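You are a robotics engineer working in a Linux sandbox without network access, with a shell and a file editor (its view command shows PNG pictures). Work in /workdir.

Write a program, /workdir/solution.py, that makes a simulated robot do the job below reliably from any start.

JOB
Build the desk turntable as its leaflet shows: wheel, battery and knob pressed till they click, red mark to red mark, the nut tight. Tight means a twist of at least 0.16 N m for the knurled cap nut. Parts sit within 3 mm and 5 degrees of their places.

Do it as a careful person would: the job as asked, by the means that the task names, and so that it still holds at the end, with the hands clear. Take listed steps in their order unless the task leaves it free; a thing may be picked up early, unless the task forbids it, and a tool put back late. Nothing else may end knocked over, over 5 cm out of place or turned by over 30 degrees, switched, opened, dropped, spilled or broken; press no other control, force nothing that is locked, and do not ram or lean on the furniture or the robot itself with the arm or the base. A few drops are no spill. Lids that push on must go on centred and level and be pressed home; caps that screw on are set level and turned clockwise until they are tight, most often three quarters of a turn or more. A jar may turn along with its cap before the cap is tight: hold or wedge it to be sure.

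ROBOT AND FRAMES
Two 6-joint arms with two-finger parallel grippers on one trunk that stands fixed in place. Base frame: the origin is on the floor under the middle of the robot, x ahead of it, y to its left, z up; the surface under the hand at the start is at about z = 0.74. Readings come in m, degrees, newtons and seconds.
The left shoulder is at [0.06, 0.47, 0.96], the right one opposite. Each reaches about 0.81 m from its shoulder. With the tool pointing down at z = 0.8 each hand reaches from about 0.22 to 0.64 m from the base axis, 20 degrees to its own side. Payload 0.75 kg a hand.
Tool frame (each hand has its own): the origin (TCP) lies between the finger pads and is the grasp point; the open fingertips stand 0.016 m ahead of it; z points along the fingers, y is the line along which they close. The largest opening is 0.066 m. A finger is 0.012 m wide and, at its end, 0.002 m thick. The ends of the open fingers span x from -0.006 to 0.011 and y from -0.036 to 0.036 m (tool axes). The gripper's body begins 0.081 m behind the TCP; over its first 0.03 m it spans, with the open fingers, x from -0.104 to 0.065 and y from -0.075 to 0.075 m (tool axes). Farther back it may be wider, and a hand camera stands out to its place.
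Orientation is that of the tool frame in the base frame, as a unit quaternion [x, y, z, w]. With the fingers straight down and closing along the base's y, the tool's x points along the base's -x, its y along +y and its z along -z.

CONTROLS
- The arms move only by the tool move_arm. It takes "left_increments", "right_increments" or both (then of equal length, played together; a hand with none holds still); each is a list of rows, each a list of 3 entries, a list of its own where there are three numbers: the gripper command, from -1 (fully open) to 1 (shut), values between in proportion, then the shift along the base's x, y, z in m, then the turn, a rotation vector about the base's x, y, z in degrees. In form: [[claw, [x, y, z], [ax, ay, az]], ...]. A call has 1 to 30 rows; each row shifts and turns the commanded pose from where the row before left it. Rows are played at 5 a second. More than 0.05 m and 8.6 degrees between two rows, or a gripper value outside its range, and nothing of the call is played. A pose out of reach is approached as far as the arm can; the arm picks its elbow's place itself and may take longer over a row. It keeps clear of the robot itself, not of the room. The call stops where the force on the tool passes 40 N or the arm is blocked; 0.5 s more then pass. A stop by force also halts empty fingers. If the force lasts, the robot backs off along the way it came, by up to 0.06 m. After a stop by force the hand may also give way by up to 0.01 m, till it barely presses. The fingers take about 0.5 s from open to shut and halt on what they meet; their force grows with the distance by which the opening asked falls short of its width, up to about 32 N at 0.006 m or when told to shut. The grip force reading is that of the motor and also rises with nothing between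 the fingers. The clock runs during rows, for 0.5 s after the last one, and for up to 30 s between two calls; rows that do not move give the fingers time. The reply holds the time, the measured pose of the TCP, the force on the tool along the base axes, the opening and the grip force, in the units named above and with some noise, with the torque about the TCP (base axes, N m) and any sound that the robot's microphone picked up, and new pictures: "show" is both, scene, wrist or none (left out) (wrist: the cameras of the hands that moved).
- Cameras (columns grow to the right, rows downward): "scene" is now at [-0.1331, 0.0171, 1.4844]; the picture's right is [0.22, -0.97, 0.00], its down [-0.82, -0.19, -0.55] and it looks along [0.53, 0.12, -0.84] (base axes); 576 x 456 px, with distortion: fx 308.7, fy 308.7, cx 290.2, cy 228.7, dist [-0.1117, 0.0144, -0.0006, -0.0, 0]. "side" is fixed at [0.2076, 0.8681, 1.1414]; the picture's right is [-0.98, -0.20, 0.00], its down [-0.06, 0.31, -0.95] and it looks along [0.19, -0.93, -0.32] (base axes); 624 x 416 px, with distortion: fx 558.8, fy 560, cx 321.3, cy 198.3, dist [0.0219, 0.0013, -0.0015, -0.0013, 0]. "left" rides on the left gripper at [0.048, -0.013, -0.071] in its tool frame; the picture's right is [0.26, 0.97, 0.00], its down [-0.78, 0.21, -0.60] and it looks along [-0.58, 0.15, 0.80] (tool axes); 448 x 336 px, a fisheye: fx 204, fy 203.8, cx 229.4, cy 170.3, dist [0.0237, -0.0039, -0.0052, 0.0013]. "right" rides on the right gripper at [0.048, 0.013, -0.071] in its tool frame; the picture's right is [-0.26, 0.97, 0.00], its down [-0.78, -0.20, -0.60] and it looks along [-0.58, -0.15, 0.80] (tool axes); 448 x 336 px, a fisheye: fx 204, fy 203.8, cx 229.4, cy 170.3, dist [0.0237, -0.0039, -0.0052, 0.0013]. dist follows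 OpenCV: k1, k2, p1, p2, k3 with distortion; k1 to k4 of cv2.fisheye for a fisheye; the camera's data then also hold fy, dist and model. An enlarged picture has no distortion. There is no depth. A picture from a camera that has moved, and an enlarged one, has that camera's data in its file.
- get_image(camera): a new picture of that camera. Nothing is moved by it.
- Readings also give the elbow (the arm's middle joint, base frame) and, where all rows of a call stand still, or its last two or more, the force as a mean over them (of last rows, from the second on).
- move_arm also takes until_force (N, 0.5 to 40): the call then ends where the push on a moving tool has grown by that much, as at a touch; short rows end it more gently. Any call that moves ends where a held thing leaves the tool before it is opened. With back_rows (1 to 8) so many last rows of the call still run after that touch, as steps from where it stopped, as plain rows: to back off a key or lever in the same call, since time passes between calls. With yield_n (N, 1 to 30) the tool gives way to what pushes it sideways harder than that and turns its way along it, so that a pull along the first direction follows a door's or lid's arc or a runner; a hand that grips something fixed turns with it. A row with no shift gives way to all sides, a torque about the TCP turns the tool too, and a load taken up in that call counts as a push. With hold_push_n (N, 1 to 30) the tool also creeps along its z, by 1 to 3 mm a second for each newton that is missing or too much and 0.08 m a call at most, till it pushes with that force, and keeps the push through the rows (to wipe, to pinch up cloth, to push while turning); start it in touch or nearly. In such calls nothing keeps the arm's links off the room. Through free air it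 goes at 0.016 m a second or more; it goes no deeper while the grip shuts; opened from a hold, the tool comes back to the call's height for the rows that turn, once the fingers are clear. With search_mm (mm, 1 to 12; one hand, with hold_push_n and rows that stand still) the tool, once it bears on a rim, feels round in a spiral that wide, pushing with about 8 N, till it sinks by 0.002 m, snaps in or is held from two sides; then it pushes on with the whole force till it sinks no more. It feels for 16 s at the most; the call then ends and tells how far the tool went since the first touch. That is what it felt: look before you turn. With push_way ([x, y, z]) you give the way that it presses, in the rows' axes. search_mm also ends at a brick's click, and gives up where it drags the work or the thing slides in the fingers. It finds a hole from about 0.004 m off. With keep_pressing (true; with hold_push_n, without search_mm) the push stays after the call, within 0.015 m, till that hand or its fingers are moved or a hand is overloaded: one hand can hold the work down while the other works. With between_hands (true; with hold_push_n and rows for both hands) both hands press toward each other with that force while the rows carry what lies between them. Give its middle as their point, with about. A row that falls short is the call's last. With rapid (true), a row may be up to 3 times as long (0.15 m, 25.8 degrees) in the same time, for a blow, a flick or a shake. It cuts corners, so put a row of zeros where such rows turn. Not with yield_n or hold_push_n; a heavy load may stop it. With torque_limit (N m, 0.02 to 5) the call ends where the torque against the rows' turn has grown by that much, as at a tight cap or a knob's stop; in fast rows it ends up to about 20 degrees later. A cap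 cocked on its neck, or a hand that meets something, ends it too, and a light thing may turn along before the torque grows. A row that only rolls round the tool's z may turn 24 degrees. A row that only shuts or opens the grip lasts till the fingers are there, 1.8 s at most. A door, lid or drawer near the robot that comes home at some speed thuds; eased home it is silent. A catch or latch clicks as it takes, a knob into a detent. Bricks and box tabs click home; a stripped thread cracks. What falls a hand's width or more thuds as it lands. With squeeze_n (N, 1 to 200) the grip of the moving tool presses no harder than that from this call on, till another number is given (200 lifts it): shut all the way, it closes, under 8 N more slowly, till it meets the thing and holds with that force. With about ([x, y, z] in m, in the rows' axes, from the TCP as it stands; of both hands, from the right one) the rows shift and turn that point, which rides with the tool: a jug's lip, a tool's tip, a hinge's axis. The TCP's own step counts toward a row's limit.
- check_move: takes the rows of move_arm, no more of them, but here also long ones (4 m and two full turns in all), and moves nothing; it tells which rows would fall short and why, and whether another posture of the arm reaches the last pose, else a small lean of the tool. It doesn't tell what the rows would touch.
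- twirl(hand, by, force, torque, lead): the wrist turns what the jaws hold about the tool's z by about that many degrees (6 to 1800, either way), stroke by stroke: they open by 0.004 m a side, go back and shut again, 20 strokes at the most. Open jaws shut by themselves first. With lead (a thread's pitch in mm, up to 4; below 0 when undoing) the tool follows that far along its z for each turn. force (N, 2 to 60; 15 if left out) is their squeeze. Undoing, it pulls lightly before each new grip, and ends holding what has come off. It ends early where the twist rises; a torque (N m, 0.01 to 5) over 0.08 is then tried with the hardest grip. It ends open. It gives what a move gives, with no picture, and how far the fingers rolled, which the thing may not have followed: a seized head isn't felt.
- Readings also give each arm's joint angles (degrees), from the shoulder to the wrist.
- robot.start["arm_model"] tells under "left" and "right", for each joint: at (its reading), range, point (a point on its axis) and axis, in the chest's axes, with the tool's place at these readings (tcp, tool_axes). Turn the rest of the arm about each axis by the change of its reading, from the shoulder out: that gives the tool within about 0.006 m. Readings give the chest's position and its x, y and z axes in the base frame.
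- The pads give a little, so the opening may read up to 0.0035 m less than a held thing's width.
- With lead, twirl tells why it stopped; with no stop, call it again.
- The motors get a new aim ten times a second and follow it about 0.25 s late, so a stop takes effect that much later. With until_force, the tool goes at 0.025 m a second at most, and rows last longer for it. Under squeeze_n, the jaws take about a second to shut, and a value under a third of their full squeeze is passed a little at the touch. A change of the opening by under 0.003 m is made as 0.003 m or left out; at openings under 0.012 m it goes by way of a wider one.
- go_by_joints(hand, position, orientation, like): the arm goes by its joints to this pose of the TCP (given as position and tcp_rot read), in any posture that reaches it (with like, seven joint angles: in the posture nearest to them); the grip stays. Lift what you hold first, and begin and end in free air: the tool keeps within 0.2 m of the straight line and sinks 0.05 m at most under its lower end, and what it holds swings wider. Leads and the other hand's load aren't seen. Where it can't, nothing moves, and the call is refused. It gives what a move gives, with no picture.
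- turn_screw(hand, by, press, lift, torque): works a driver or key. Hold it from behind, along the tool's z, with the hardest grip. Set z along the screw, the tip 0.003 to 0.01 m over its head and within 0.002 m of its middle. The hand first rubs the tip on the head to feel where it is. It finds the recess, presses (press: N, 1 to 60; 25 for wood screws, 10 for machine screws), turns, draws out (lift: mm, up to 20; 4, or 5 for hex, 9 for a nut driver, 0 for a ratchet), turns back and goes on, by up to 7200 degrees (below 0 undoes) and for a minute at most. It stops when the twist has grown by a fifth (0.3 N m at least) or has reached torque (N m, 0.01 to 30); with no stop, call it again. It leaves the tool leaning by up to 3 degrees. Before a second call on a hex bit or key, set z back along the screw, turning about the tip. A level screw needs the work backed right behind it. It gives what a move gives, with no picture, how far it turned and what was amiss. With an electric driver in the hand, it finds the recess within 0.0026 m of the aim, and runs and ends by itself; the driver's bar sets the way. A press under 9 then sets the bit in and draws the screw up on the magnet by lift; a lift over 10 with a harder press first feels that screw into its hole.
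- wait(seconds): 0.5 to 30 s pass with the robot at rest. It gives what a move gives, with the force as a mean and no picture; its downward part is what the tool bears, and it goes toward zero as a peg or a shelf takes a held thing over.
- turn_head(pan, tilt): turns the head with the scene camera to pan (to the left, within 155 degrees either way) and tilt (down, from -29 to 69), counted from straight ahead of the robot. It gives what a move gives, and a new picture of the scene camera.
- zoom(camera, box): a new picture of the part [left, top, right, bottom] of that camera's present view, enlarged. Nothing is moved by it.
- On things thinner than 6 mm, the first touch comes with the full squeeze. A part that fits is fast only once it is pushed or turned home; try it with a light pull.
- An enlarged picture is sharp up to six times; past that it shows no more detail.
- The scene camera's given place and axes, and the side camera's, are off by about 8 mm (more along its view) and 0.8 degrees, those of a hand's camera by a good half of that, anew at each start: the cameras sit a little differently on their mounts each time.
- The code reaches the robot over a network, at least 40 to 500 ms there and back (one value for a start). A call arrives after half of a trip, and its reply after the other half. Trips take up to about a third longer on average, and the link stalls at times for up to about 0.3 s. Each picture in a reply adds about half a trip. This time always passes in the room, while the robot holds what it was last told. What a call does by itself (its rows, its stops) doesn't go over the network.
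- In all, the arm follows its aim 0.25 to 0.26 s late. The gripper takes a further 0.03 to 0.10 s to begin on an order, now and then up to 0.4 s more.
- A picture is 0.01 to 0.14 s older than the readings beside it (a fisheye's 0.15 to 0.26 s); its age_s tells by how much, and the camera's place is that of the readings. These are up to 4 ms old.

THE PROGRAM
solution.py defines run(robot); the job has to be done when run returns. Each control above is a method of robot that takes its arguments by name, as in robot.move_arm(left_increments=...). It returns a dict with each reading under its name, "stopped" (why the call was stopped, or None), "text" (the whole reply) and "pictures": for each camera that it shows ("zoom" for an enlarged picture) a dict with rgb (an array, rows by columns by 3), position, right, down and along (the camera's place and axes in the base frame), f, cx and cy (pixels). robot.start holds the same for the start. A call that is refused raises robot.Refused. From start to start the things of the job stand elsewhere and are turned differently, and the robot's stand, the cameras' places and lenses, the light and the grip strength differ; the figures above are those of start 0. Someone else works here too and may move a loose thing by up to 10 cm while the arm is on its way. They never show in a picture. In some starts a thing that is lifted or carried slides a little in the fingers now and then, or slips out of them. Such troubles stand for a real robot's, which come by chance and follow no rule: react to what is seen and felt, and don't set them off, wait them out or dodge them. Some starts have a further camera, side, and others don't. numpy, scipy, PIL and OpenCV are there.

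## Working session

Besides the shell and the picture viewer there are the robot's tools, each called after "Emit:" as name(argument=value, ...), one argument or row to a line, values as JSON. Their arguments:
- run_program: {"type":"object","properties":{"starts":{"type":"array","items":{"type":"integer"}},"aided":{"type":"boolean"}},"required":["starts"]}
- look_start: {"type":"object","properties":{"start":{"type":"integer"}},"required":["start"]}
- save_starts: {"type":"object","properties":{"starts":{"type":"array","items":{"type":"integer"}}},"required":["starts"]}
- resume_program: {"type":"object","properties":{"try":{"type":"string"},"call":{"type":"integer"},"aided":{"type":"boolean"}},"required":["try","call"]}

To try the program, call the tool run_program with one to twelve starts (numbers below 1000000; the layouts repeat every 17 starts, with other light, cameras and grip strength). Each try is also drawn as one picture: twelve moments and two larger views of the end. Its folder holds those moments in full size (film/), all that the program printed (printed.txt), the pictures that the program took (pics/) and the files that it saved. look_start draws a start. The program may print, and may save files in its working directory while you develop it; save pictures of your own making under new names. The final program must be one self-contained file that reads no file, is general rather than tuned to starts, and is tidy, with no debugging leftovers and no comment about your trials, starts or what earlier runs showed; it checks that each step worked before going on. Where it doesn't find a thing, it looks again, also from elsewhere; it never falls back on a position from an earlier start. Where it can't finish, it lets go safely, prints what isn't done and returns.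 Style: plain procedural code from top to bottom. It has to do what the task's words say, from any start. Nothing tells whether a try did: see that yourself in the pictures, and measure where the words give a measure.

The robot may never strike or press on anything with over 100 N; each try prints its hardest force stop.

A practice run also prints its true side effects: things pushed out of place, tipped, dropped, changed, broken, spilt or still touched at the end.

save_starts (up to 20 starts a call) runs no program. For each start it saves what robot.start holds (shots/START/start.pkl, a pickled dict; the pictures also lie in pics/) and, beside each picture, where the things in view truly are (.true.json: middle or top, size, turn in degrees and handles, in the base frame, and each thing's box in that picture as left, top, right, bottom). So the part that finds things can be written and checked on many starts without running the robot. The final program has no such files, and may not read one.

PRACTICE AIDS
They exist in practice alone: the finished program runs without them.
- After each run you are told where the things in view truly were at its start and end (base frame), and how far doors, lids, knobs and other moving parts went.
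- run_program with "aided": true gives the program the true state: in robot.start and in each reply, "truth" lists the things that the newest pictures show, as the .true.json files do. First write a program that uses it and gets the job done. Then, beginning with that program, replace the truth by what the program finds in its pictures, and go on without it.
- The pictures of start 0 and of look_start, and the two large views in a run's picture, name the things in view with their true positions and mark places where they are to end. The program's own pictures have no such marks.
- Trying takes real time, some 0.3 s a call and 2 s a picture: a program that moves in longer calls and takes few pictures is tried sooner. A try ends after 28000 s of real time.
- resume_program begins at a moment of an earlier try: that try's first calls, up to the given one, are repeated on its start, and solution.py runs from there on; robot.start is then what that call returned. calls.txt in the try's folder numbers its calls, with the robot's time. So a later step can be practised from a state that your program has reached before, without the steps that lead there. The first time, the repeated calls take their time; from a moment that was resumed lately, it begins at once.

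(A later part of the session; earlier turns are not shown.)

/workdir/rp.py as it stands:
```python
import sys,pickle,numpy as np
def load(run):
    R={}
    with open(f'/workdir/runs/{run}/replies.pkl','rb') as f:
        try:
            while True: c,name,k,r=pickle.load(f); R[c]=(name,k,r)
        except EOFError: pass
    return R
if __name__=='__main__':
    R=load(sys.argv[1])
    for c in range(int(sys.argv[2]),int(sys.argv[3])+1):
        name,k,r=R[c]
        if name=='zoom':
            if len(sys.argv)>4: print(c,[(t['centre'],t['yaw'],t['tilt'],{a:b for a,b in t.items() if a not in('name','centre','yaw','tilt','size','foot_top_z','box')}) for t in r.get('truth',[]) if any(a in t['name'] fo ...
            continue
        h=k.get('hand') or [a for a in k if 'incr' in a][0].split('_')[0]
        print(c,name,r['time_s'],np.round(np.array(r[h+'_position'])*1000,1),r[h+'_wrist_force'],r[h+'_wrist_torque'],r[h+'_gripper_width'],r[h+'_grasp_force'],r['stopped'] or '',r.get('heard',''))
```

Emit:
run_program(
  starts=[111,112,113,114,115,116,117,118,119,120,121,122],
  aided=true,
)

```text
start 111: the program ran to its end; ended at 1151 s after 525 calls; force stops 0; side effects: none; picture: runs/033_start111/film.png
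truly, at the start (base frame, m): turntable base middle [0.484, -0.009, 0.781], turned -81.0 degrees; roller middle [0.325, -0.019, 0.752], turned -98.0 degrees; roller middle [0.51, 0.236, 0.752], turned 71.0 degrees; roller middle [0.296, 0.061, 0.752], turned 167.0 degrees; brass bearing middle [0.337, 0.227, 0.754], turned -109.0 degrees; stepper motor middle [0.303, 0.132, 0.76], turned 114.0 degrees; dotted platter middle [0.498, -0.281, 0.755], turned -9.0 degrees; wheel guard middle [0.328, -0.12, 0.768], turned -80.0 degrees; drive wheel middle [0.262, 0.234, 0.747], turned -52.0 degrees; knurled cap nut middle [0.267, 0.011, 0.748], turned -41.0 degrees; battery pack middle [0.316, -0.183, 0.751], turned -106.0 degrees; speed knob middle [0.317, -0.25, 0.75], turned -159.0 degrees; green plug middle [0.355, -0.429, 0.745], turned 0.0 degrees; green plug middle [0.401, -0.429, 0.745], turned 0.0 degrees; white plug middle [0.296, -0.429, 0.746], turned 0.0 degrees; white plug middle [0.25, -0.429, 0.746], turned 0.0 degrees
truly, at the end (base frame, m): turntable base middle [0.36, -0.1, 0.781], turned -72.0 degrees; roller middle [0.331, -0.011, 0.77], turned -72.0 degrees; roller middle [0.313, -0.095, 0.77], turned 48.0 degrees; roller middle [0.395, -0.068, 0.77], turned 168.0 degrees; brass bearing middle [0.346, -0.057, 0.769], turned -73.0 degrees; stepper motor middle [0.373, -0.138, 0.768], turned 18.0 degrees; dotted platter middle [0.346, -0.057, 0.797], turned 8.0 degrees; wheel guard middle [0.376, -0.148, 0.783], turned -72.0 degrees; drive wheel middle [0.373, -0.138, 0.786], turned 146.0 degrees; knurled cap nut middle [0.346, -0.057, 0.82], turned -168.0 degrees; battery pack middle [0.415, -0.187, 0.763], turned -72.0 degrees; speed knob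 middle [0.346, -0.21, 0.765], turned -130.0 degrees; laser module middle [0.408, 0.52, 0.761], turned -90.0 degrees; white plug middle [0.296, -0.429, 0.746], turned 0.0 degrees; copper heat sink middle [0.408, 0.45, 0.757], turned -84.0 degrees; green plug middle [0.355, -0.429, 0.745], turned 0.0 degrees
The turntable is built.
done 11 cpu 42 calls 525 t 1151.1 real 1359

start 112: the program ran to its end; ended at 958 s after 554 calls; force stops 0; side effects: none; picture: runs/033_start112/film.png
truly, at the start (base frame, m): turntable base middle [0.556, -0.02, 0.781], turned -88.0 degrees; roller middle [0.369, 0.202, 0.752], turned 79.0 degrees; roller middle [0.431, 0.194, 0.752], turned 90.0 degrees; roller middle [0.346, 0.063, 0.752], turned 177.0 degrees; brass bearing middle [0.28, 0.19, 0.754], turned -93.0 degrees; stepper motor middle [0.535, 0.241, 0.76], turned -61.0 degrees; dotted platter middle [0.539, -0.269, 0.755], turned -141.0 degrees; wheel guard middle [0.353, -0.173, 0.768], turned 54.0 degrees; drive wheel middle [0.399, 0.128, 0.747], turned 134.0 degrees; knurled cap nut middle [0.411, -0.014, 0.748], turned -10.0 degrees; battery pack middle [0.394, -0.256, 0.751], turned -164.0 degrees; speed knob middle [0.444, -0.094, 0.75], turned 74.0 degrees; roller holder middle [0.536, 0.175, 0.756], turned -90.0 degrees; white plug middle [0.3, -0.429, 0.746], turned 0.0 degrees; white plug middle [0.346, -0.429, 0.746], turned 0.0 degrees; green plug middle [0.405, -0.429, 0.745], turned 0.0 degrees
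truly, at the end (base frame, m): turntable base middle [0.347, -0.085, 0.781], turned -64.0 degrees; roller middle [0.378, -0.048, 0.77], turned -4.0 degrees; roller middle [0.3, -0.085, 0.77], turned 56.0 degrees; roller middle [0.306, 0.0, 0.77], turned 116.0 degrees; brass bearing middle [0.327, -0.045, 0.769], turned -36.0 degrees; stepper motor middle [0.364, -0.121, 0.768], turned -64.0 degrees; dotted platter middle [0.327, -0.044, 0.797], turned -116.0 degrees; wheel guard middle [0.369, -0.13, 0.783], turned -64.0 degrees; drive wheel middle [0.364, -0.121, 0.786], turned -155.0 degrees; knurled cap nut middle [0.327, -0.045, 0.82], turned 169.0 degrees; battery pack middle [0.412, -0.164, 0.763], turned -64.0 degrees; speed knob middle [0.347, -0.196, 0.765], turned 123.0 degrees; white plug middle [0.3, -0.429, 0.746], turned 0.0 degrees; white plug middle [0.346, -0.429, 0.746], turned 0.0 degrees; white lead middle [0.323, -0.544, 0.743]; green plug middle [0.405, -0.429, 0.745], turned 0.0 degrees
The turntable is built.
done 11 cpu 44 calls 554 t 957.5 real 1235

start 113: the program ran to its end; ended at 937 s after 518 calls; force stops 0; side effects: none; picture: runs/033_start113/film.png
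truly, at the start (base frame, m): turntable base middle [0.56, 0.0, 0.781], turned -83.0 degrees; roller middle [0.66, 0.229, 0.751], turned 49.0 degrees; roller middle [0.317, 0.052, 0.752], turned 121.0 degrees; roller middle [0.331, 0.254, 0.752], turned 121.0 degrees; brass bearing middle [0.371, 0.199, 0.754], turned -178.0 degrees; stepper motor middle [0.392, -0.026, 0.76], turned 177.0 degrees; dotted platter middle [0.557, -0.26, 0.755], turned -98.0 degrees; wheel guard middle [0.416, -0.32, 0.768], turned -51.0 degrees; drive wheel middle [0.35, 0.15, 0.747], turned -5.0 degrees; knurled cap nut middle [0.439, 0.015, 0.748], turned -173.0 degrees; battery pack middle [0.302, -0.339, 0.751], turned -137.0 degrees; speed knob middle [0.385, -0.223, 0.75], turned -57.0 degrees; roller holder middle [0.531, 0.195, 0.756], turned -98.0 degrees; copper heat sink middle [0.458, 0.45, 0.757], turned -84.0 degrees
truly, at the end (base frame, m): turntable base middle [0.384, 0.023, 0.781], turned -66.0 degrees; roller middle [0.337, 0.023, 0.77], turned 54.0 degrees; roller middle [0.346, 0.109, 0.77], turned 114.0 degrees; roller middle [0.416, 0.059, 0.77], turned 174.0 degrees; brass bearing middle [0.366, 0.064, 0.769], turned 153.0 degrees; stepper motor middle [0.401, -0.014, 0.768], turned 114.0 degrees; dotted platter middle [0.366, 0.063, 0.797], turned -87.0 degrees; wheel guard middle [0.405, -0.023, 0.783], turned -66.0 degrees; drive wheel middle [0.401, -0.014, 0.786], turned 2.0 degrees; knurled cap nut middle [0.366, 0.064, 0.82], turned 16.0 degrees; battery pack middle [0.448, -0.059, 0.763], turned -66.0 degrees; speed knob middle [0.381, -0.088, 0.765], turned -16.0 degrees; white plug middle [0.3, -0.429, 0.746], turned 0.0 degrees; white lead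 middle [0.323, -0.543, 0.743]; white plug middle [0.346, -0.429, 0.746], turned 0.0 degrees; laser module middle [0.458, 0.52, 0.761], turned -90.0 degrees
The turntable is built.
done 11 cpu 60 calls 518 t 937.1 real 1262

start 114: the program ran to its end; ended at 2272 s after 1889 calls; force stops 0; side effects: none; picture: runs/033_start114/film.png
truly, at the start (base frame, m): turntable base middle [0.543, 0.002, 0.781], turned -80.0 degrees; roller middle [0.386, 0.203, 0.752], turned 67.0 degrees; roller middle [0.541, 0.237, 0.752], turned -74.0 degrees; roller middle [0.415, 0.253, 0.752], turned 29.0 degrees; brass bearing middle [0.318, 0.225, 0.754], turned -114.0 degrees; stepper motor middle [0.31, 0.032, 0.76], turned 114.0 degrees; dotted platter middle [0.433, -0.288, 0.755], turned 158.0 degrees; wheel guard middle [0.312, -0.111, 0.768], turned 39.0 degrees; drive wheel middle [0.414, 0.034, 0.747], turned 8.0 degrees; knurled cap nut middle [0.405, -0.104, 0.748], turned 86.0 degrees; battery pack middle [0.29, -0.201, 0.751], turned -179.0 degrees; speed knob middle [0.625, -0.174, 0.75], turned 173.0 degrees; roller holder middle [0.523, 0.185, 0.756], turned -90.0 degrees; white plug middle [0.346, -0.429, 0.746], turned 0.0 degrees; white plug middle [0.3, -0.429, 0.746], turned 0.0 degrees; green plug middle [0.405, -0.429, 0.745], turned 0.0 degrees
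truly, at the end (base frame, m): turntable base middle [0.373, 0.0, 0.781], turned -68.0 degrees; roller middle [0.337, 0.087, 0.77], turned 112.0 degrees; roller middle [0.405, 0.035, 0.77], turned -8.0 degrees; roller middle [0.504, 0.278, 0.749], turned -88.0 degrees; brass bearing middle [0.356, 0.041, 0.769], turned -135.0 degrees; stepper motor middle [0.388, -0.037, 0.768], turned 112.0 degrees; dotted platter middle [0.433, -0.288, 0.755], turned 158.0 degrees; wheel guard middle [0.542, -0.199, 0.768], turned -60.0 degrees; drive wheel middle [0.388, -0.037, 0.786], turned -13.0 degrees; knurled cap nut middle [0.342, 0.183, 0.748], turned -154.0 degrees; battery pack middle [0.29, -0.201, 0.751], turned -179.0 degrees; speed knob middle [0.625, -0.174, 0.75], turned 173.0 degrees; white lead middle [0.323, -0.544, 0.743]; white plug middle [0.3, -0.429, 0.746], turned 0.0 degrees; white plug middle [0.346, -0.429, 0.746], turned 0.0 degrees; green plug middle [0.405, -0.429, 0.745], turned 0.0 degrees
Not done: the roller is not fitted; the platter is not fitted; the nut is not fitted; the guard is not fitted; the knob is not fitted; the battery is not fitted.
done 5 cpu 312 calls 1889 t 2272.2 real 3106

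start 115: the program ran to its end; ended at 898 s after 539 calls; force stops 0; side effects: none; picture: runs/033_start115/film.png
truly, at the start (base frame, m): turntable base middle [0.551, -0.027, 0.781], turned -81.0 degrees; roller middle [0.309, 0.129, 0.752], turned -130.0 degrees; roller middle [0.62, 0.216, 0.751], turned -122.0 degrees; roller middle [0.53, 0.11, 0.752], turned 45.0 degrees; brass bearing middle [0.33, 0.221, 0.754], turned -108.0 degrees; stepper motor middle [0.361, -0.11, 0.76], turned 180.0 degrees; dotted platter middle [0.535, -0.286, 0.755], turned 139.0 degrees; wheel guard middle [0.364, -0.226, 0.768], turned -67.0 degrees; drive wheel middle [0.338, 0.019, 0.747], turned 2.0 degrees; knurled cap nut middle [0.4, -0.054, 0.748], turned 78.0 degrees; battery pack middle [0.411, 0.08, 0.751], turned 31.0 degrees; speed knob middle [0.285, -0.187, 0.75], turned -84.0 degrees; roller holder middle [0.562, 0.176, 0.756], turned -105.0 degrees; white plug middle [0.3, -0.429, 0.746], turned 0.0 degrees; white plug middle [0.346, -0.429, 0.746], turned 0.0 degrees; green plug middle [0.405, -0.429, 0.745], turned 0.0 degrees
truly, at the end (base frame, m): turntable base middle [0.362, 0.008, 0.781], turned -65.0 degrees; roller middle [0.393, 0.044, 0.77], turned -5.0 degrees; roller middle [0.315, 0.007, 0.77], turned 55.0 degrees; roller middle [0.322, 0.093, 0.77], turned 115.0 degrees; brass bearing middle [0.343, 0.048, 0.769], turned -118.0 degrees; stepper motor middle [0.379, -0.029, 0.768], turned 115.0 degrees; dotted platter middle [0.343, 0.048, 0.797], turned 162.0 degrees; wheel guard middle [0.383, -0.038, 0.783], turned -65.0 degrees; drive wheel middle [0.379, -0.029, 0.786], turned 25.0 degrees; knurled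 cap nut middle [0.343, 0.048, 0.82], turned -43.0 degrees; battery pack middle [0.427, -0.073, 0.764], turned -65.0 degrees; speed knob middle [0.361, -0.103, 0.765], turned -43.0 degrees; white lead middle [0.323, -0.544, 0.743]; white plug middle [0.3, -0.429, 0.746], turned 0.0 degrees; white plug middle [0.346, -0.429, 0.746], turned 0.0 degrees; laser module middle [0.458, 0.52, 0.761], turned -90.0 degrees
The turntable is built.
done 11 cpu 49 calls 539 t 898.3 real 1122

start 116: the program ran to its end; ended at 1060 s after 584 calls; force stops 0; side effects: none; picture: runs/033_start116/film.png
truly, at the start (base frame, m): turntable base middle [0.548, -0.017, 0.781], turned 76.0 degrees; roller middle [0.567, 0.248, 0.752], turned -123.0 degrees; roller middle [0.306, 0.104, 0.752], turned -148.0 degrees; roller middle [0.405, 0.185, 0.752], turned -100.0 degrees; brass bearing middle [0.313, 0.219, 0.754], turned -89.0 degrees; stepper motor middle [0.441, -0.233, 0.76], turned -85.0 degrees; dotted platter middle [0.59, -0.314, 0.755], turned 0.0 degrees; wheel guard middle [0.379, -0.167, 0.768], turned -86.0 degrees; drive wheel middle [0.377, 0.054, 0.747], turned 65.0 degrees; knurled cap nut middle [0.353, -0.252, 0.748], turned 175.0 degrees; battery pack middle [0.459, -0.316, 0.751], turned 111.0 degrees; speed knob middle [0.288, -0.006, 0.75], turned -20.0 degrees; roller holder middle [0.523, 0.185, 0.756], turned -90.0 degrees; white plug middle [0.3, -0.429, 0.746], turned 0.0 degrees; white plug middle [0.346, -0.429, 0.746], turned 0.0 degrees; copper heat sink middle [0.458, 0.45, 0.757], turned -84.0 degrees
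truly, at the end (base frame, m): turntable base middle [0.341, 0.003, 0.781], turned 68.0 degrees; roller middle [0.294, 0.001, 0.77], turned 128.0 degrees; roller middle [0.305, -0.084, 0.77], turned -112.0 degrees; roller middle [0.373, -0.031, 0.77], turned -172.0 degrees; brass bearing middle [0.324, -0.038, 0.769], turned -37.0 degrees; stepper motor middle [0.356, 0.04, 0.768], turned -22.0 degrees; dotted platter middle [0.324, -0.038, 0.797], turned -18.0 degrees; wheel guard middle [0.36, 0.05, 0.783], turned 68.0 degrees; drive wheel middle [0.356, 0.04, 0.786], turned 44.0 degrees; knurled cap nut middle [0.324, -0.038, 0.82], turned 17.0 degrees; battery pack middle [0.355, 0.106, 0.763], turned 68.0 degrees; speed knob middle [0.423, 0.078, 0.765], turned 37.0 degrees; white plug middle [0.3, -0.429, 0.746], turned 0.0 degrees; white lead middle [0.323, -0.544, 0.743]; white plug middle [0.346, -0.429, 0.746], turned 0.0 degrees; laser module middle [0.458, 0.52, 0.761], turned -90.0 degrees
The turntable is built.
done 11 cpu 53 calls 584 t 1060.0 real 1348

start 117: the program ran to its end; ended at 984 s after 530 calls; force stops 0; side effects: none; picture: runs/033_start117/film.png
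truly, at the start (base frame, m): turntable base middle [0.473, 0.035, 0.781], turned -90.0 degrees; roller middle [0.347, 0.247, 0.752], turned -178.0 degrees; roller middle [0.585, 0.245, 0.752], turned -117.0 degrees; roller middle [0.522, 0.19, 0.751], turned -114.0 degrees; brass bearing middle [0.279, 0.056, 0.754], turned 26.0 degrees; stepper motor middle [0.332, 0.072, 0.76], turned 20.0 degrees; dotted platter middle [0.52, -0.213, 0.755], turned 32.0 degrees; wheel guard middle [0.27, 0.243, 0.768], turned 162.0 degrees; drive wheel middle [0.305, -0.035, 0.747], turned 70.0 degrees; knurled cap nut middle [0.378, -0.183, 0.748], turned -51.0 degrees; battery pack middle [0.319, -0.13, 0.751], turned -178.0 degrees; speed knob middle [0.314, -0.191, 0.75], turned -50.0 degrees; white plug middle [0.296, -0.379, 0.746], turned 0.0 degrees; green plug middle [0.355, -0.379, 0.745], turned 0.0 degrees; white plug middle [0.25, -0.379, 0.746], turned 0.0 degrees; roller holder middle [0.473, 0.235, 0.756], turned -90.0 degrees
truly, at the end (base frame, m): turntable base middle [0.336, 0.008, 0.781], turned -58.0 degrees; roller middle [0.286, 0.088, 0.77], turned 122.0 degrees; roller middle [0.289, 0.001, 0.77], turned -118.0 degrees; roller middle [0.363, 0.047, 0.77], turned -178.0 degrees; brass bearing middle [0.312, 0.046, 0.769], turned 16.0 degrees; stepper motor middle [0.358, -0.027, 0.768], turned 122.0 degrees; dotted platter middle [0.313, 0.046, 0.797], turned 48.0 degrees; wheel guard middle [0.363, -0.035, 0.783], turned -58.0 degrees; drive wheel middle [0.358, -0.027, 0.786], turned 56.0 degrees; knurled cap nut middle [0.312, 0.046, 0.82], turned 166.0 degrees; battery pack middle [0.41, -0.064, 0.763], turned -58.0 degrees; speed knob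 middle [0.348, -0.103, 0.765], turned -2.0 degrees; copper heat sink middle [0.408, 0.5, 0.757], turned -84.0 degrees; white lead middle [0.273, -0.493, 0.743]; laser module middle [0.408, 0.57, 0.761], turned -90.0 degrees; green lead middle [0.378, -0.493, 0.743]
The turntable is built.
done 11 cpu 71 calls 530 t 983.4 real 1223

start 118: the program ran to its end; ended at 943 s after 542 calls; force stops 0; side effects: none; picture: runs/033_start118/film.png
truly, at the start (base frame, m): turntable base middle [0.536, -0.021, 0.781], turned -86.0 degrees; roller middle [0.33, -0.054, 0.752], turned 31.0 degrees; roller middle [0.341, 0.228, 0.752], turned 90.0 degrees; roller middle [0.36, 0.077, 0.752], turned -29.0 degrees; brass bearing middle [0.333, 0.008, 0.754], turned -22.0 degrees; stepper motor middle [0.293, 0.088, 0.76], turned 42.0 degrees; dotted platter middle [0.525, -0.303, 0.755], turned -174.0 degrees; wheel guard middle [0.409, -0.094, 0.768], turned -177.0 degrees; drive wheel middle [0.389, 0.215, 0.747], turned 48.0 degrees; knurled cap nut middle [0.414, 0.069, 0.748], turned -44.0 degrees; battery pack middle [0.414, -0.197, 0.751], turned 7.0 degrees; speed knob middle [0.358, -0.128, 0.75], turned 85.0 degrees; white plug middle [0.3, -0.429, 0.746], turned 0.0 degrees; white plug middle [0.346, -0.429, 0.746], turned 0.0 degrees; green plug middle [0.405, -0.429, 0.745], turned 0.0 degrees; roller holder middle [0.523, 0.185, 0.756], turned -90.0 degrees
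truly, at the end (base frame, m): turntable base middle [0.344, -0.136, 0.781], turned -65.0 degrees; roller middle [0.374, -0.1, 0.77], turned -4.0 degrees; roller middle [0.296, -0.136, 0.77], turned 55.0 degrees; roller middle [0.303, -0.05, 0.77], turned -64.0 degrees; brass bearing middle [0.324, -0.096, 0.769], turned 16.0 degrees; stepper motor middle [0.361, -0.173, 0.768], turned 25.0 degrees; dotted platter middle [0.324, -0.095, 0.797], turned -151.0 degrees; wheel guard middle [0.365, -0.181, 0.783], turned -65.0 degrees; drive wheel middle [0.361, -0.173, 0.786], turned 40.0 degrees; knurled cap nut middle [0.324, -0.096, 0.82], turned 160.0 degrees; battery pack middle [0.409, -0.216, 0.763], turned -65.0 degrees; speed knob middle [0.343, -0.247, 0.765], turned 130.0 degrees; white plug middle [0.3, -0.429, 0.746], turned 0.0 degrees; white lead middle [0.323, -0.544, 0.743]; white plug middle [0.346, -0.429, 0.746], turned 0.0 degrees; green plug middle [0.405, -0.429, 0.745], turned 0.0 degrees
The turntable is built.
done 11 cpu 46 calls 542 t 942.9 real 1124

start 119: the program ran to its end; ended at 957 s after 561 calls; force stops 0; side effects: none; picture: runs/033_start119/film.png
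truly, at the start (base frame, m): turntable base middle [0.54, 0.07, 0.781], turned -92.0 degrees; roller middle [0.498, 0.353, 0.752], turned -3.0 degrees; roller middle [0.425, 0.349, 0.752], turned 26.0 degrees; roller middle [0.439, 0.22, 0.753], turned 10.0 degrees; brass bearing middle [0.367, 0.147, 0.754], turned -140.0 degrees; stepper motor middle [0.395, 0.082, 0.76], turned -71.0 degrees; dotted platter middle [0.503, -0.162, 0.755], turned -92.0 degrees; wheel guard middle [0.373, -0.143, 0.768], turned -143.0 degrees; drive wheel middle [0.315, -0.06, 0.747], turned 167.0 degrees; knurled cap nut middle [0.288, -0.01, 0.748], turned 14.0 degrees; battery pack middle [0.385, 0.009, 0.751], turned -29.0 degrees; speed knob middle [0.303, 0.171, 0.75], turned 161.0 degrees; white plug middle [0.346, -0.329, 0.746], turned 0.0 degrees; white plug middle [0.3, -0.329, 0.746], turned 0.0 degrees; green plug middle [0.405, -0.329, 0.745], turned 0.0 degrees; roller holder middle [0.485, 0.28, 0.756], turned -86.0 degrees
truly, at the end (base frame, m): turntable base middle [0.369, 0.074, 0.781], turned -56.0 degrees; roller middle [0.316, 0.153, 0.77], turned -56.0 degrees; roller middle [0.394, 0.115, 0.77], turned 4.0 degrees; roller middle [0.322, 0.067, 0.77], turned -116.0 degrees; brass bearing middle [0.344, 0.112, 0.769], turned -132.0 degrees; stepper motor middle [0.391, 0.041, 0.768], turned 34.0 degrees; dotted platter middle [0.344, 0.112, 0.797], turned -59.0 degrees; wheel guard middle [0.397, 0.033, 0.783], turned -56.0 degrees; drive wheel middle [0.391, 0.041, 0.786], turned 113.0 degrees; knurled cap nut middle [0.344, 0.112, 0.82], turned 95.0 degrees; battery pack middle [0.445, 0.005, 0.763], turned -56.0 degrees; speed knob middle [0.385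, -0.035, 0.765], turned 74.0 degrees; white lead middle [0.323, -0.444, 0.743]; blue plug middle [0.3, -0.584, 0.745], turned 0.0 degrees; blue plug middle [0.346, -0.584, 0.745], turned 0.0 degrees; copper heat sink middle [0.458, 0.55, 0.757], turned -84.0 degrees
The turntable is built.
done 11 cpu 63 calls 561 t 957.4 real 1233

start 120: the program ran to its end; ended at 1158 s after 642 calls; force stops 0; side effects: none; picture: runs/033_start120/film.png
truly, at the start (base frame, m): turntable base middle [0.5, 0.032, 0.781], turned -78.0 degrees; roller middle [0.489, 0.256, 0.764], turned -30.0 degrees; roller middle [0.349, 0.093, 0.752], turned 148.0 degrees; roller middle [0.444, 0.256, 0.764], turned -12.0 degrees; brass bearing middle [0.358, 0.183, 0.754], turned 6.0 degrees; stepper motor middle [0.35, 0.234, 0.76], turned -71.0 degrees; dotted platter middle [0.505, -0.222, 0.755], turned -102.0 degrees; wheel guard middle [0.317, -0.039, 0.768], turned -76.0 degrees; drive wheel middle [0.244, 0.205, 0.747], turned -89.0 degrees; knurled cap nut middle [0.242, 0.264, 0.748], turned 97.0 degrees; battery pack middle [0.325, -0.111, 0.751], turned 120.0 degrees; speed knob middle [0.275, -0.172, 0.75], turned -175.0 degrees; roller holder middle [0.486, 0.231, 0.756], turned -88.0 degrees; green plug middle [0.355, -0.379, 0.745], turned 0.0 degrees; white plug middle [0.296, -0.379, 0.746], turned 0.0 degrees; green plug middle [0.401, -0.379, 0.745], turned 0.0 degrees
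truly, at the end (base frame, m): turntable base middle [0.377, -0.075, 0.781], turned -25.0 degrees; roller middle [0.341, -0.105, 0.77], turned -85.0 degrees; roller middle [0.291, -0.035, 0.77], turned -25.0 degrees; roller middle [0.377, -0.027, 0.77], turned 35.0 degrees; brass bearing middle [0.337, -0.056, 0.769], turned 6.0 degrees; stepper motor middle [0.414, -0.092, 0.768], turned 64.0 degrees; dotted platter middle [0.337, -0.056, 0.797], turned -48.0 degrees; wheel guard middle [0.423, -0.096, 0.783], turned -25.0 degrees; drive wheel middle [0.414, -0.092, 0.786], turned 109.0 degrees; knurled cap nut middle [0.337, -0.056, 0.82], turned -145.0 degrees; battery pack middle [0.597, -0.133, 0.755], turned -180.0 degrees; speed knob middle [0.448, -0.161, 0.765], turned 146.0 degrees; white lead middle [0.273, -0.493, 0.743]; copper heat sink middle [0.408, 0.5, 0.757], turned -84.0 degrees; green lead middle [0.378, -0.493, 0.743]; laser module middle [0.408, 0.57, 0.761], turned -90.0 degrees
Not done: the battery is not fitted.
done 10 cpu 124 calls 642 t 1157.5 real 1477

start 121: the program ran to its end; ended at 819 s after 497 calls; force stops 1, the hardest at 42 N; side effects: none; picture: runs/033_start121/film.png
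truly, at the start (base frame, m): turntable base middle [0.534, -0.006, 0.781], turned -105.0 degrees; roller middle [0.337, 0.104, 0.752], turned 78.0 degrees; roller middle [0.295, 0.096, 0.752], turned -108.0 degrees; roller middle [0.54, 0.245, 0.752], turned 138.0 degrees; brass bearing middle [0.374, 0.176, 0.754], turned 161.0 degrees; stepper motor middle [0.311, 0.219, 0.76], turned 100.0 degrees; dotted platter middle [0.576, -0.264, 0.755], turned -81.0 degrees; wheel guard middle [0.339, -0.088, 0.768], turned -102.0 degrees; drive wheel middle [0.35, 0.035, 0.747], turned 95.0 degrees; knurled cap nut middle [0.3, -0.258, 0.748], turned -19.0 degrees; battery pack middle [0.444, -0.285, 0.751], turned 27.0 degrees; speed knob middle [0.379, -0.163, 0.75], turned -127.0 degrees; roller holder middle [0.525, 0.201, 0.756], turned -90.0 degrees; white plug middle [0.3, -0.429, 0.746], turned 0.0 degrees; white plug middle [0.346, -0.429, 0.746], turned 0.0 degrees; green plug middle [0.405, -0.429, 0.745], turned 0.0 degrees
truly, at the end (base frame, m): turntable base middle [0.361, -0.129, 0.781], turned -101.0 degrees; roller middle [0.407, -0.118, 0.77], turned 138.0 degrees; roller middle [0.38, -0.036, 0.77], turned -101.0 degrees; roller middle [0.323, -0.101, 0.77], turned -162.0 degrees; brass bearing middle [0.37, -0.085, 0.769], turned -175.0 degrees; stepper motor middle [0.36, -0.169, 0.767], turned 79.0 degrees; dotted platter middle [0.576, -0.264, 0.755], turned -81.0 degrees; wheel guard middle [0.641, -0.154, 0.768], turned -59.0 degrees; drive wheel middle [0.352, -0.164, 0.786], turned -17.0 degrees; knurled cap nut middle [0.299, -0.263, 0.748], turned -22.0 degrees; battery pack middle [0.444, -0.285, 0.751], turned 27.0 degrees; speed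 knob middle [0.402, -0.314, 0.75], turned -146.0 degrees; white plug middle [0.3, -0.429, 0.746], turned 0.0 degrees; white lead middle [0.323, -0.544, 0.743]; white plug middle [0.346, -0.429, 0.746], turned 0.0 degrees; green plug middle [0.405, -0.429, 0.745], turned 0.0 degrees
Not done: the wheel has not clicked; the wheel is not fitted; the platter is not fitted; the nut is not fitted; the guard is not fitted; the knob is not fitted; the battery is not fitted.
done 5 cpu 108 calls 497 t 819.3 real 1021

start 122: the program ran to its end; ended at 1153 s after 666 calls; force stops 0; side effects: none; picture: runs/033_start122/film.png
truly, at the start (base frame, m): turntable base middle [0.493, 0.116, 0.781], turned -92.0 degrees; roller middle [0.273, 0.14, 0.752], turned 128.0 degrees; roller middle [0.34, 0.108, 0.752], turned -111.0 degrees; roller middle [0.349, 0.27, 0.764], turned -52.0 degrees; brass bearing middle [0.35, 0.39, 0.754], turned -129.0 degrees; stepper motor middle [0.359, -0.001, 0.76], turned -82.0 degrees; dotted platter middle [0.447, -0.149, 0.755], turned 161.0 degrees; wheel guard middle [0.325, 0.048, 0.768], turned -90.0 degrees; drive wheel middle [0.245, 0.207, 0.747], turned -145.0 degrees; knurled cap nut middle [0.269, -0.017, 0.748], turned 116.0 degrees; battery pack middle [0.302, -0.151, 0.751], turned 116.0 degrees; speed knob middle [0.262, -0.086, 0.75], turned 27.0 degrees; roller holder middle [0.389, 0.3, 0.756], turned -85.0 degrees; white plug middle [0.296, -0.279, 0.746], turned 0.0 degrees; white plug middle [0.25, -0.279, 0.746], turned 0.0 degrees; green plug middle [0.355, -0.279, 0.745], turned 0.0 degrees
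truly, at the end (base frame, m): turntable base middle [0.322, 0.065, 0.781], turned -95.0 degrees; roller middle [0.367, 0.081, 0.77], turned 145.0 degrees; roller middle [0.331, 0.159, 0.77], turned 84.0 degrees; roller middle [0.282, 0.089, 0.77], turned -155.0 degrees; brass bearing middle [0.327, 0.11, 0.769], turned -154.0 degrees; stepper motor middle [0.319, 0.025, 0.768], turned 175.0 degrees; dotted platter middle [0.327, 0.11, 0.797], turned 176.0 degrees; wheel guard middle [0.318, 0.015, 0.783], turned -95.0 degrees; drive wheel middle [0.319, 0.025, 0.786], turned -120.0 degrees; knurled cap nut middle [0.326, 0.11, 0.82], turned -118.0 degrees; battery pack middle [0.338, -0.037, 0.763], turned -95.0 degrees; speed knob middle [0.265, -0.03, 0.765], turned -147.0 degrees; blue plug middle [0.296, -0.534, 0.745], turned 0.0 degrees; red plug middle [0.355, -0.534, 0.746], turned 0.0 degrees; blue plug middle [0.25, -0.534, 0.745], turned 0.0 degrees; red plug middle [0.401, -0.534, 0.746], turned 0.0 degrees
The turntable is built.
done 11 cpu 63 calls 666 t 1152.5 real 1540
```

```bash
cd /workdir; for s in 121 120; do echo == $s; W=170 ./dl 033_start$s | head -24; done; echo == 114; W=170 ./dl 033_start114 | head -30
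```

```text
== 121
121 pick -> {hand=left width=10 pick=<543,34,803 t30 y134> put=<380,-74,803 t30 y134> place=None cost=1.30 pose=<533,-11,739 t0 y-106>} 
138 pick -> {hand=right width=24 pick=<296,92,761 t15 y-110> put=<375,-39,781 t15 y-102> place=None cost=1.01 pose=<296,93,750 t89 y93>} 
176 pick -> {hand=right width=24 pick=<338,98,761 t22 y-103> put=<407,-122,780 t22 y-42> place=None cost=1.21 pose=<338,100,750 t89 y70>} 
220 pick -> {hand=right width=24 pick=<344,50,761 t15 y-138> put=<321,-101,781 t15 y-162> place=None cost=0.41 pose=<345,51,750 t89 y44>} 
260 pick -> {hand=right width=28 pick=<338,64,767 t16 y-120> put=<351,-172,776 t15 y168> place=None cost=0.53 pose=<338,65,737 t1 y60>} 
290 audit 
309 pick -> {hand=left width=26 pick=<375,173,766 t23 y81> put=<370,-88,780 t22 y108> place=None cost=1.20 pose=<374,171,739 t0 y10>} 
335 pick -> {hand=right width=30 pick=<343,-309,759 t7 y-155> put=<354,-170,798 t7 y-147> place=None cost=0.07 pose=<339,-311,739 t0 y-125>} 
354 << move_arm stopped in row 11 (right hand): the force on the tool passed its limit at 42 N (the readings are from after the stop); 
360 audit 
373 plan wheel  
373 make_room wheel <40,0,38 t0 y0>
383 look_around 
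390 plan wheel  
390 make_room wheel <40,0,38 t0 y0>
397 plan wheel  
397 make_room wheel <40,0,38 t0 y0>
404 plan wheel  
404 make_room wheel <40,0,38 t0 y0>
411 plan wheel  
411 make_room wheel <40,0,38 t0 y0>
418 plan wheel  
418 make_room wheel <40,0,38 t0 y0>
425 plan wheel  
== 120
139 pick -> {hand=left width=10 pick=<486,74,804 t7 y131> put=<330,58,805 t8 y132> place=None cost=0.29 pose=<495,31,740 t0 y-78>} 
150 pick  
160 pick -> {hand=left width=24 pick=<265,282,761 t14 y-128> put=<289,79,780 t15 y140> place=None cost=1.01 pose=<262,278,751 t89 y49>} 
185 pick -> {hand=left width=25.40 pick=<441,252,773 t0 y77> put=<372,64,779 t0 y110> place=None cost=5.04 pose=<442,255,762 t89 y138>} 
213 pick -> {hand=left width=25.40 pick=<487,253,773 t7 y-120> put=<310,2,778 t37 y170> place=None cost=4.34 pose=<485,250,763 t89 y107>} 
242 pick -> {hand=left width=28 pick=<348,230,766 t6 y107> put=<392,-1,774 t7 y-130> place=None cost=0.88 pose=<348,233,737 t1 y17>} 
276 pick -> {hand=left width=26 pick=<356,181,765 t0 y137> put=<325,48,780 t0 y124> place=None cost=0.00 pose=<355,183,738 t0 y-1>} 
303 pick -> {hand=left width=30 pick=<246,205,757 t15 y-180> put=<383,-5,796 t15 y5> place=None cost=0.70 pose=<241,205,738 t0 y1>} 
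315 audit 
331 pick -> {hand=right width=36 pick=<499,-224,769 t15 y179> put=<323,50,811 t15 y-130> place=None cost=0.32 pose=<499,-224,738 t0 y-1>} 
359 pick -> {hand=right width=36 pick=<324,49,812 t15 y-130> put=<350,-46,812 t14 y-130> place=None cost=40.79 pose=<358,20,738 t0 y-40>} 
407 pick -> {hand=right width=28 pick=<471,-245,760 t1 y-151> put=<352,-45,832 t0 y-136> place=None cost=0.00 pose=<470,-246,739 t1 y-77>} 
463 << move_arm stopped in row 21 (right hand): the torque grew by the amount asked; 
486 pick -> {hand=right width=12 pick=<350,-225,802 t0 y-150> put=<417,-95,818 t0 y-116> place=None cost=0.00 pose=<349,-227,738 t0 y-60>} 
509 pick -> {hand=right width=22 pick=<272,-173,761 t0 y-168> put=<444,-162,776 t0 y154> place=None cost=0.03 pose=<270,-173,738 t0 y-6>} 
531 plan battery None  
531 pick  
535 plan battery  
535 make_room battery <100,25,8 t0 y0>
537 plan battery  
543 make_room battery <100,25,8 t0 y0>
545 plan battery  
550 make_room battery <100,25,8 t0 y0>
552 plan battery  
== 114
136 pick -> {hand=left width=10 pick=<535,44,803 t22 y130> put=<361,45,804 t22 y130> place=None cost=1.12 pose=<543,-1,739 t0 y-80>} 
147 pick  
160 look_around 
183 pick -> {hand=left width=24 pick=<386,198,762 t0 y67> put=<337,82,781 t0 y111> place=None cost=0.03 pose=<387,200,751 t89 y-112>} 
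209 pick -> {hand=left width=24 pick=<542,233,762 t7 y106> put=<407,30,779 t7 y172> place=None cost=0.63 pose=<542,234,751 t89 y-80>} 
228 pick  
238 look_around 
280 audit 
300 look_around 
341 audit 
359 look_around 
399 audit 
420 look_around 
461 audit 
479 look_around 
499 pick  
512 look_around 
555 audit 
574 look_around 
615 audit 
633 look_around 
675 audit 
692 look_around 
735 audit 
753 look_around 
799 audit 
817 look_around 
858 audit 
877 look_around 
921 audit 
```

```bash
cd /workdir; W=190 ./lg 033_start121 250 376 'mount|insert|find_held|check_seat|press|lower_in|wiggle|heard|<<|inspect|tap_home|settle|search' | head -80
```

```text
256 inspect motor -> 2.81 [[0.68]] <338.6,65.7,740.5 t1.9 y60>
258 settle err[-0.3 -0.4 -1.7 -0.1 0.3 -0.1] F[ 5.2 10.7 -2.5]
259 settle err[ 0.9 -1. 1. 0.1 -0. -0. ] F[-0.2 1.2 1.7]
262 mount 3
262 insert 3
263 find_held [[0.57]] [ 7.3 -0.4 30.3] z[-15.4 0.4 -55.2] w27.4
266 settle err[-0.3 0.4 -0.6 0.1 0.2 0.2] F[-0.7 -2.3 -2.8]
267 lower_in motor <350.3,-171.7,778.3 t15.8 y168> -> False 
269 find_held [[0.57]] [ 7.6 -0.4 30.1] z[-16.4 0.4 -54.9] w27.4
273 settle err[-0.5 -0.2 -0.2 -0.1 0.1 0. ] F[ 2.2 3.7 -2.8]
273 wiggle_in <349.8,-171.8,783.8 t16.8 y168>
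275 wiggle_in 
276 lower_in motor <349.8,-171.8,778.3 t16.8 y168> -> False 
278 find_held [[0.6]] [-10. -2.7 27.7] z[ 21.8 5.3 -52.7] w27.4
281 settle err[ 0.5 -0.2 -0.7 -0. -0.1 0.3] F[-2.5 -2.2 2.1]
281 wiggle_in <352.2,-173.2,782.2 t22.9 y170>
283 wiggle_in 
285 lower_in motor <352.2,-173.2,776.7 t22.9 y170> 
285 insert -> <352.1,-172.5,776.7 t22.9 y170> 
287 press 4 err[ 3.9 -2.2 1.4 0.1 -0.3 -0.6] F[-0.2 -0.6 -1. ]
290 check_seat 3 -> (<350.5,-171.2,753.1 t4.6 y-103> False) [[0.61]] [-0.3 2. 5.2 -4.5 -0.5 -0.1]
294 check_seat 3 -> (<349.0,-170.9,752.2 t6.4 y-102> False) [[0.43]] [0.9 0.3 5.7 2.6 5.9 0.8]
298 check_seat 3 -> (<351.9,-173.8,749.6 t0.8 y-103> True) [[0.53]] [-0.2 0.2 2.3 0.2 1. -0.4]
298 mount 
305 inspect bearing -> 1.10 [[0.81]] <374.8,171.4,740.1 t0.5 y10>
307 settle err[ 0. 0.5 -0.5 -0.1 -0.1 -0. ] F[ 0.8 0.6 -3.7]
308 settle err[-0.4 -0.2 -1.1 0.1 0. 0.1] F[-3.8 3.8 2.7]
311 mount 4
311 insert 4
312 find_held [[0.85]] [ 8.3 -0. 26.1] z[-20.3 0.1 -53.6] w24.8
318 settle err[-0.1 -0.4 0.5 0.1 0. 0.1] F[ 0.1 0.2 -1.5]
321 lower_in bearing <368.6,-87.9,780.3 t20.7 y108> 
321 insert -> <368.6,-87.9,780.3 t20.7 y108> 
323 press 4 err[ 0.2 -0.1 1. -0. 0.3 0. ] F[-2. 4.4 -2.3]
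326 check_seat 4 -> (<369.5,-89.2,755.3 t0.5 y-102> True) [[0.85]] [0.2 0. 0.5 0.3 0.1 0. ]
326 mount 
332 inspect wheel -> 0.47 [[0.8, 0.84, 0.85]] <339.5,-311.2,740.2 t0.1 y-125>
333 settle err[ 0.6 -0.1 -0.5 0. 0. -0.1] F[-3.6 -2.1 2.7]
334 settle err[-1.5 -0.9 -0.7 -0.2 0.2 -0.2] F[ 0.6 -0.4 2.8]
337 mount 5
337 insert 5
338 find_held [[0.9]] [ 0.6 0. 19.2] z[ 7.1 -0.1 -56.9] w28.7
345 settle err[-0.2 -0.4 -1.8 0. -0.2 -0. ] F[ 1.6 1.3 -0.7]
347 lower_in wheel <352.8,-169.4,797.2 t7.0 y-147> 
347 insert -> <352.8,-169.4,797.2 t7.0 y-147> 
349 press 12 err[-1.7 1. 2. 0.4 -0.1 -0.2] F[-0.7 -0.7 3.1]
351 press 18 err[-1.6 1.2 1.6 0.3 -0.4 -0. ] F[-0.6 -0.4 3.2]
353 press 25 err[-0.5 2.2 2.6 0.4 -0.3 0.2] F[-3.4 -4. -0.6]
354 << move_arm stopped in row 11 (right hand): the force on the tool passed its limit at 42 N (the readings are from after the stop); 
355 press 32 err[-0.3 2.1 1.8 0.7 -0.4 0.1] F[0.3 2. 4.2]
358 check_seat 5 -> (None False) [[0.32]] 
359 check_seat 5 -> (None False) [[0.32]] 
360 check_seat 5 -> (None False) [[0.34]] 
364 check_seat 5 -> (<352.7,-171.9,777.1 t9.0 y-102> False) [[0.49]] [ 0.9 0.5 -0.4 -0.9 -9. -0. ]
368 check_seat 5 -> (None False) [[0.33]] 
368 mount 
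375 inspect wheel [[0.58, 0.55]] None
```

```bash
cd /workdir; python3 rp.py 033_start121 255 365 motor wheel | head -30
```

```text
255 move_arm 426.6 [337.8  71.9 814.4] [0.9, 2.0, 2.5] [-0.2, 0.09, -0.01] 0.0413 0.0  
256 [([0.337, 0.068, 0.76], 150.0, 0, {}), ([0.641, -0.154, 0.768], -59.0, 0, {}), ([0.344, -0.308, 0.747], -24.0, 0, {})]
257 move_arm 428.4 [332.7  74.5 789.3] [0.7, 2.2, 2.4] [-0.2, 0.05, 0.0] 0.0413 0.1  
258 move_arm 429.8 [335.2  73.1 789.2] [5.2, 10.7, -2.5] [-0.17, 0.16, -0.03] 0.0413 0.0  
259 move_arm 431.6 [336.3  72.6 769.9] [-0.2, 1.2, 1.7] [-0.18, 0.1, -0.02] 0.0413 0.1  
260 move_arm 433.5 [336.5  72.5 769.7] [-0.7, -2.8, 6.0] [-0.04, 0.17, 0.02] 0.0274 30.1  
261 move_arm 434.9 [336.   72.4 780.6] [2.8, 7.3, -5.1] [0.1, -0.15, 0.0] 0.0274 30.5  
262 move_arm 439.3 [ 351.6 -163.4  795.7] [-0.2, 1.5, 1.8] [-0.16, 0.1, -0.09] 0.0274 30.3  
263 [([0.354, -0.168, 0.786], 79.0, 2, {}), ([0.641, -0.154, 0.768], -59.0, 0, {}), ([0.344, -0.308, 0.747], -24.0, 0, {})]
264 [([0.354, -0.169, 0.786], 79.0, 2, {}), ([0.641, -0.154, 0.768], -59.0, 0, {}), ([0.344, -0.308, 0.747], -24.0, 0, {})]
265 move_arm 441.1 [ 348.6 -163.5  786. ] [0.8, 0.6, 1.2] [-0.02, -0.02, -0.04] 0.0274 30.0  
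266 move_arm 442.5 [ 349.7 -161.5  788. ] [-0.7, -2.3, -2.8] [0.19, -0.03, 0.03] 0.0274 30.2  
267 move_arm 444.3 [ 351.  -162.   783.9] [-1.6, -0.7, 13.5] [-0.25, 0.16, -0.16] 0.0274 29.7  
268 move_arm 445.7 [ 350.4 -163.   791.9] [2.2, 4.3, -5.9] [0.19, -0.08, 0.07] 0.0274 30.0  
269 [([0.353, -0.168, 0.782], 78.0, 2, {}), ([0.641, -0.154, 0.768], -59.0, 0, {}), ([0.344, -0.308, 0.747], -24.0, 0, {})]
270 [([0.353, -0.168, 0.782], 78.0, 2, {}), ([0.641, -0.154, 0.768], -59.0, 0, {}), ([0.344, -0.308, 0.747], -24.0, 0, {})]
271 move_arm 447.6 [ 348.6 -162.1  788.3] [-3.0, -5.1, 1.4] [0.05, 0.0, 0.04] 0.0274 30.0  
272 move_arm 449.0 [ 349.2 -160.9  788.8] [-2.2, -2.6, -2.0] [0.05, -0.04, 0.05] 0.0274 30.3  
273 move_arm 450.4 [ 348.8 -162.1  788.4] [2.2, 3.7, -2.8] [-0.03, 0.04, -0.02] 0.0274 30.3  
274 move_arm 452.0 [ 349.1 -162.6  785.5] [-2.1, -1.5, 2.2] [-0.19, 0.09, -0.09] 0.0274 30.0  
275 move_arm 457.2 [ 349.4 -163.2  783.9] [0.3, 2.7, 4.9] [-0.17, 0.02, -0.04] 0.0274 30.3  
276 move_arm 458.8 [ 350.8 -161.8  783.8] [-7.9, -10.4, 12.7] [-0.13, 0.14, -0.05] 0.0274 30.4  
277 move_arm 460.2 [ 348.1 -163.9  790.7] [3.5, 4.2, -5.2] [0.17, -0.08, 0.04] 0.0274 30.0  
278 [([0.351, -0.169, 0.781], 78.0, 2, {}), ([0.641, -0.154, 0.768], -59.0, 0, {}), ([0.344, -0.308, 0.747], -24.0, 0, {})]
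279 [([0.351, -0.169, 0.781], 78.0, 2, {}), ([0.641, -0.154, 0.768], -59.0, 0, {}), ([0.344, -0.308, 0.747], -24.0, 0, {})]
280 move_arm 463.3 [ 356.7 -169.3  786.1] [-5.7, -3.9, 0.1] [-0.01, -0.19, -0.04] 0.0274 30.4  
281 move_arm 464.8 [ 355.6 -168.9  782.7] [-2.5, -2.2, 2.1] [-0.12, 0.15, 0.08] 0.0274 29.9  
282 move_arm 466.4 [ 354.9 -169.3  778.8] [-1.0, -0.5, 1.2] [0.0, 0.03, 0.02] 0.0274 30.2  
283 move_arm 471.6 [ 356.7 -170.3  776.4] [3.6, -0.5, 5.2] [-0.02, 0.08, 0.03] 0.0274 30.1  
284 move_arm 473.2 [ 357.1 -169.9  776.1] [-6.2, -6.9, 4.1] [0.03, -0.11, -0.08] 0.0274 30.1  Exception ignored on flushing sys.stdout:
BrokenPipeError: [Errno 32] Broken pipe
```

```bash
cd /workdir; python3 rp.py 033_start121 286 366 motor | grep '^[0-9]* \[' | cut -c1-60; ls runs/033_start121/ov | awk -F_ '$1>=256&&$1<=300' | tr '\n' ' '; cd runs/033_start121/ov; /workdir/mo 4 0.75 0256* 0263* 0269* 0278* 0279* 0290* 0294* 0298*
```

```text
290 [([0.361, -0.17, 0.767], 78.0, 71, {})]
294 [([0.361, -0.17, 0.767], 78.0, 71, {})]
298 [([0.361, -0.17, 0.767], 78.0, 71, {})]
301 [([0.361, -0.17, 0.767], 78.0, 71, {})]
302 [([0.361, -0.17, 0.767], 78.0, 71, {})]
305 [([0.361, -0.17, 0.767], 78.0, 71, {})]
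312 [([0.361, -0.17, 0.767], 78.0, 71, {})]
313 [([0.361, -0.17, 0.767], 78.0, 71, {})]
326 [([0.361, -0.17, 0.767], 79.0, 71, {})]
329 [([0.361, -0.17, 0.767], 79.0, 71, {})]
330 [([0.361, -0.17, 0.767], 79.0, 71, {})]
332 [([0.361, -0.17, 0.767], 79.0, 71, {})]
338 [([0.361, -0.17, 0.767], 79.0, 71, {})]
339 [([0.361, -0.17, 0.767], 79.0, 71, {})]
358 [([0.36, -0.169, 0.767], 79.0, 72, {})]
359 [([0.36, -0.169, 0.767], 79.0, 72, {})]
360 [([0.36, -0.169, 0.767], 79.0, 72, {})]
364 [([0.36, -0.169, 0.767], 79.0, 72, {})]
0256_inspect.jpg 0263_find_held.jpg 0264_find_base.jpg 0269_find_held.jpg 0270_find_base.jpg 0278_find_held.jpg 0279_find_base.jpg 0290_check_seat.jpg 0290_find_base.jpg 0294_check_seat.jpg 0294_find_base.jpg 0298_check_seat.jpg 0298_find_base.jpg 
```

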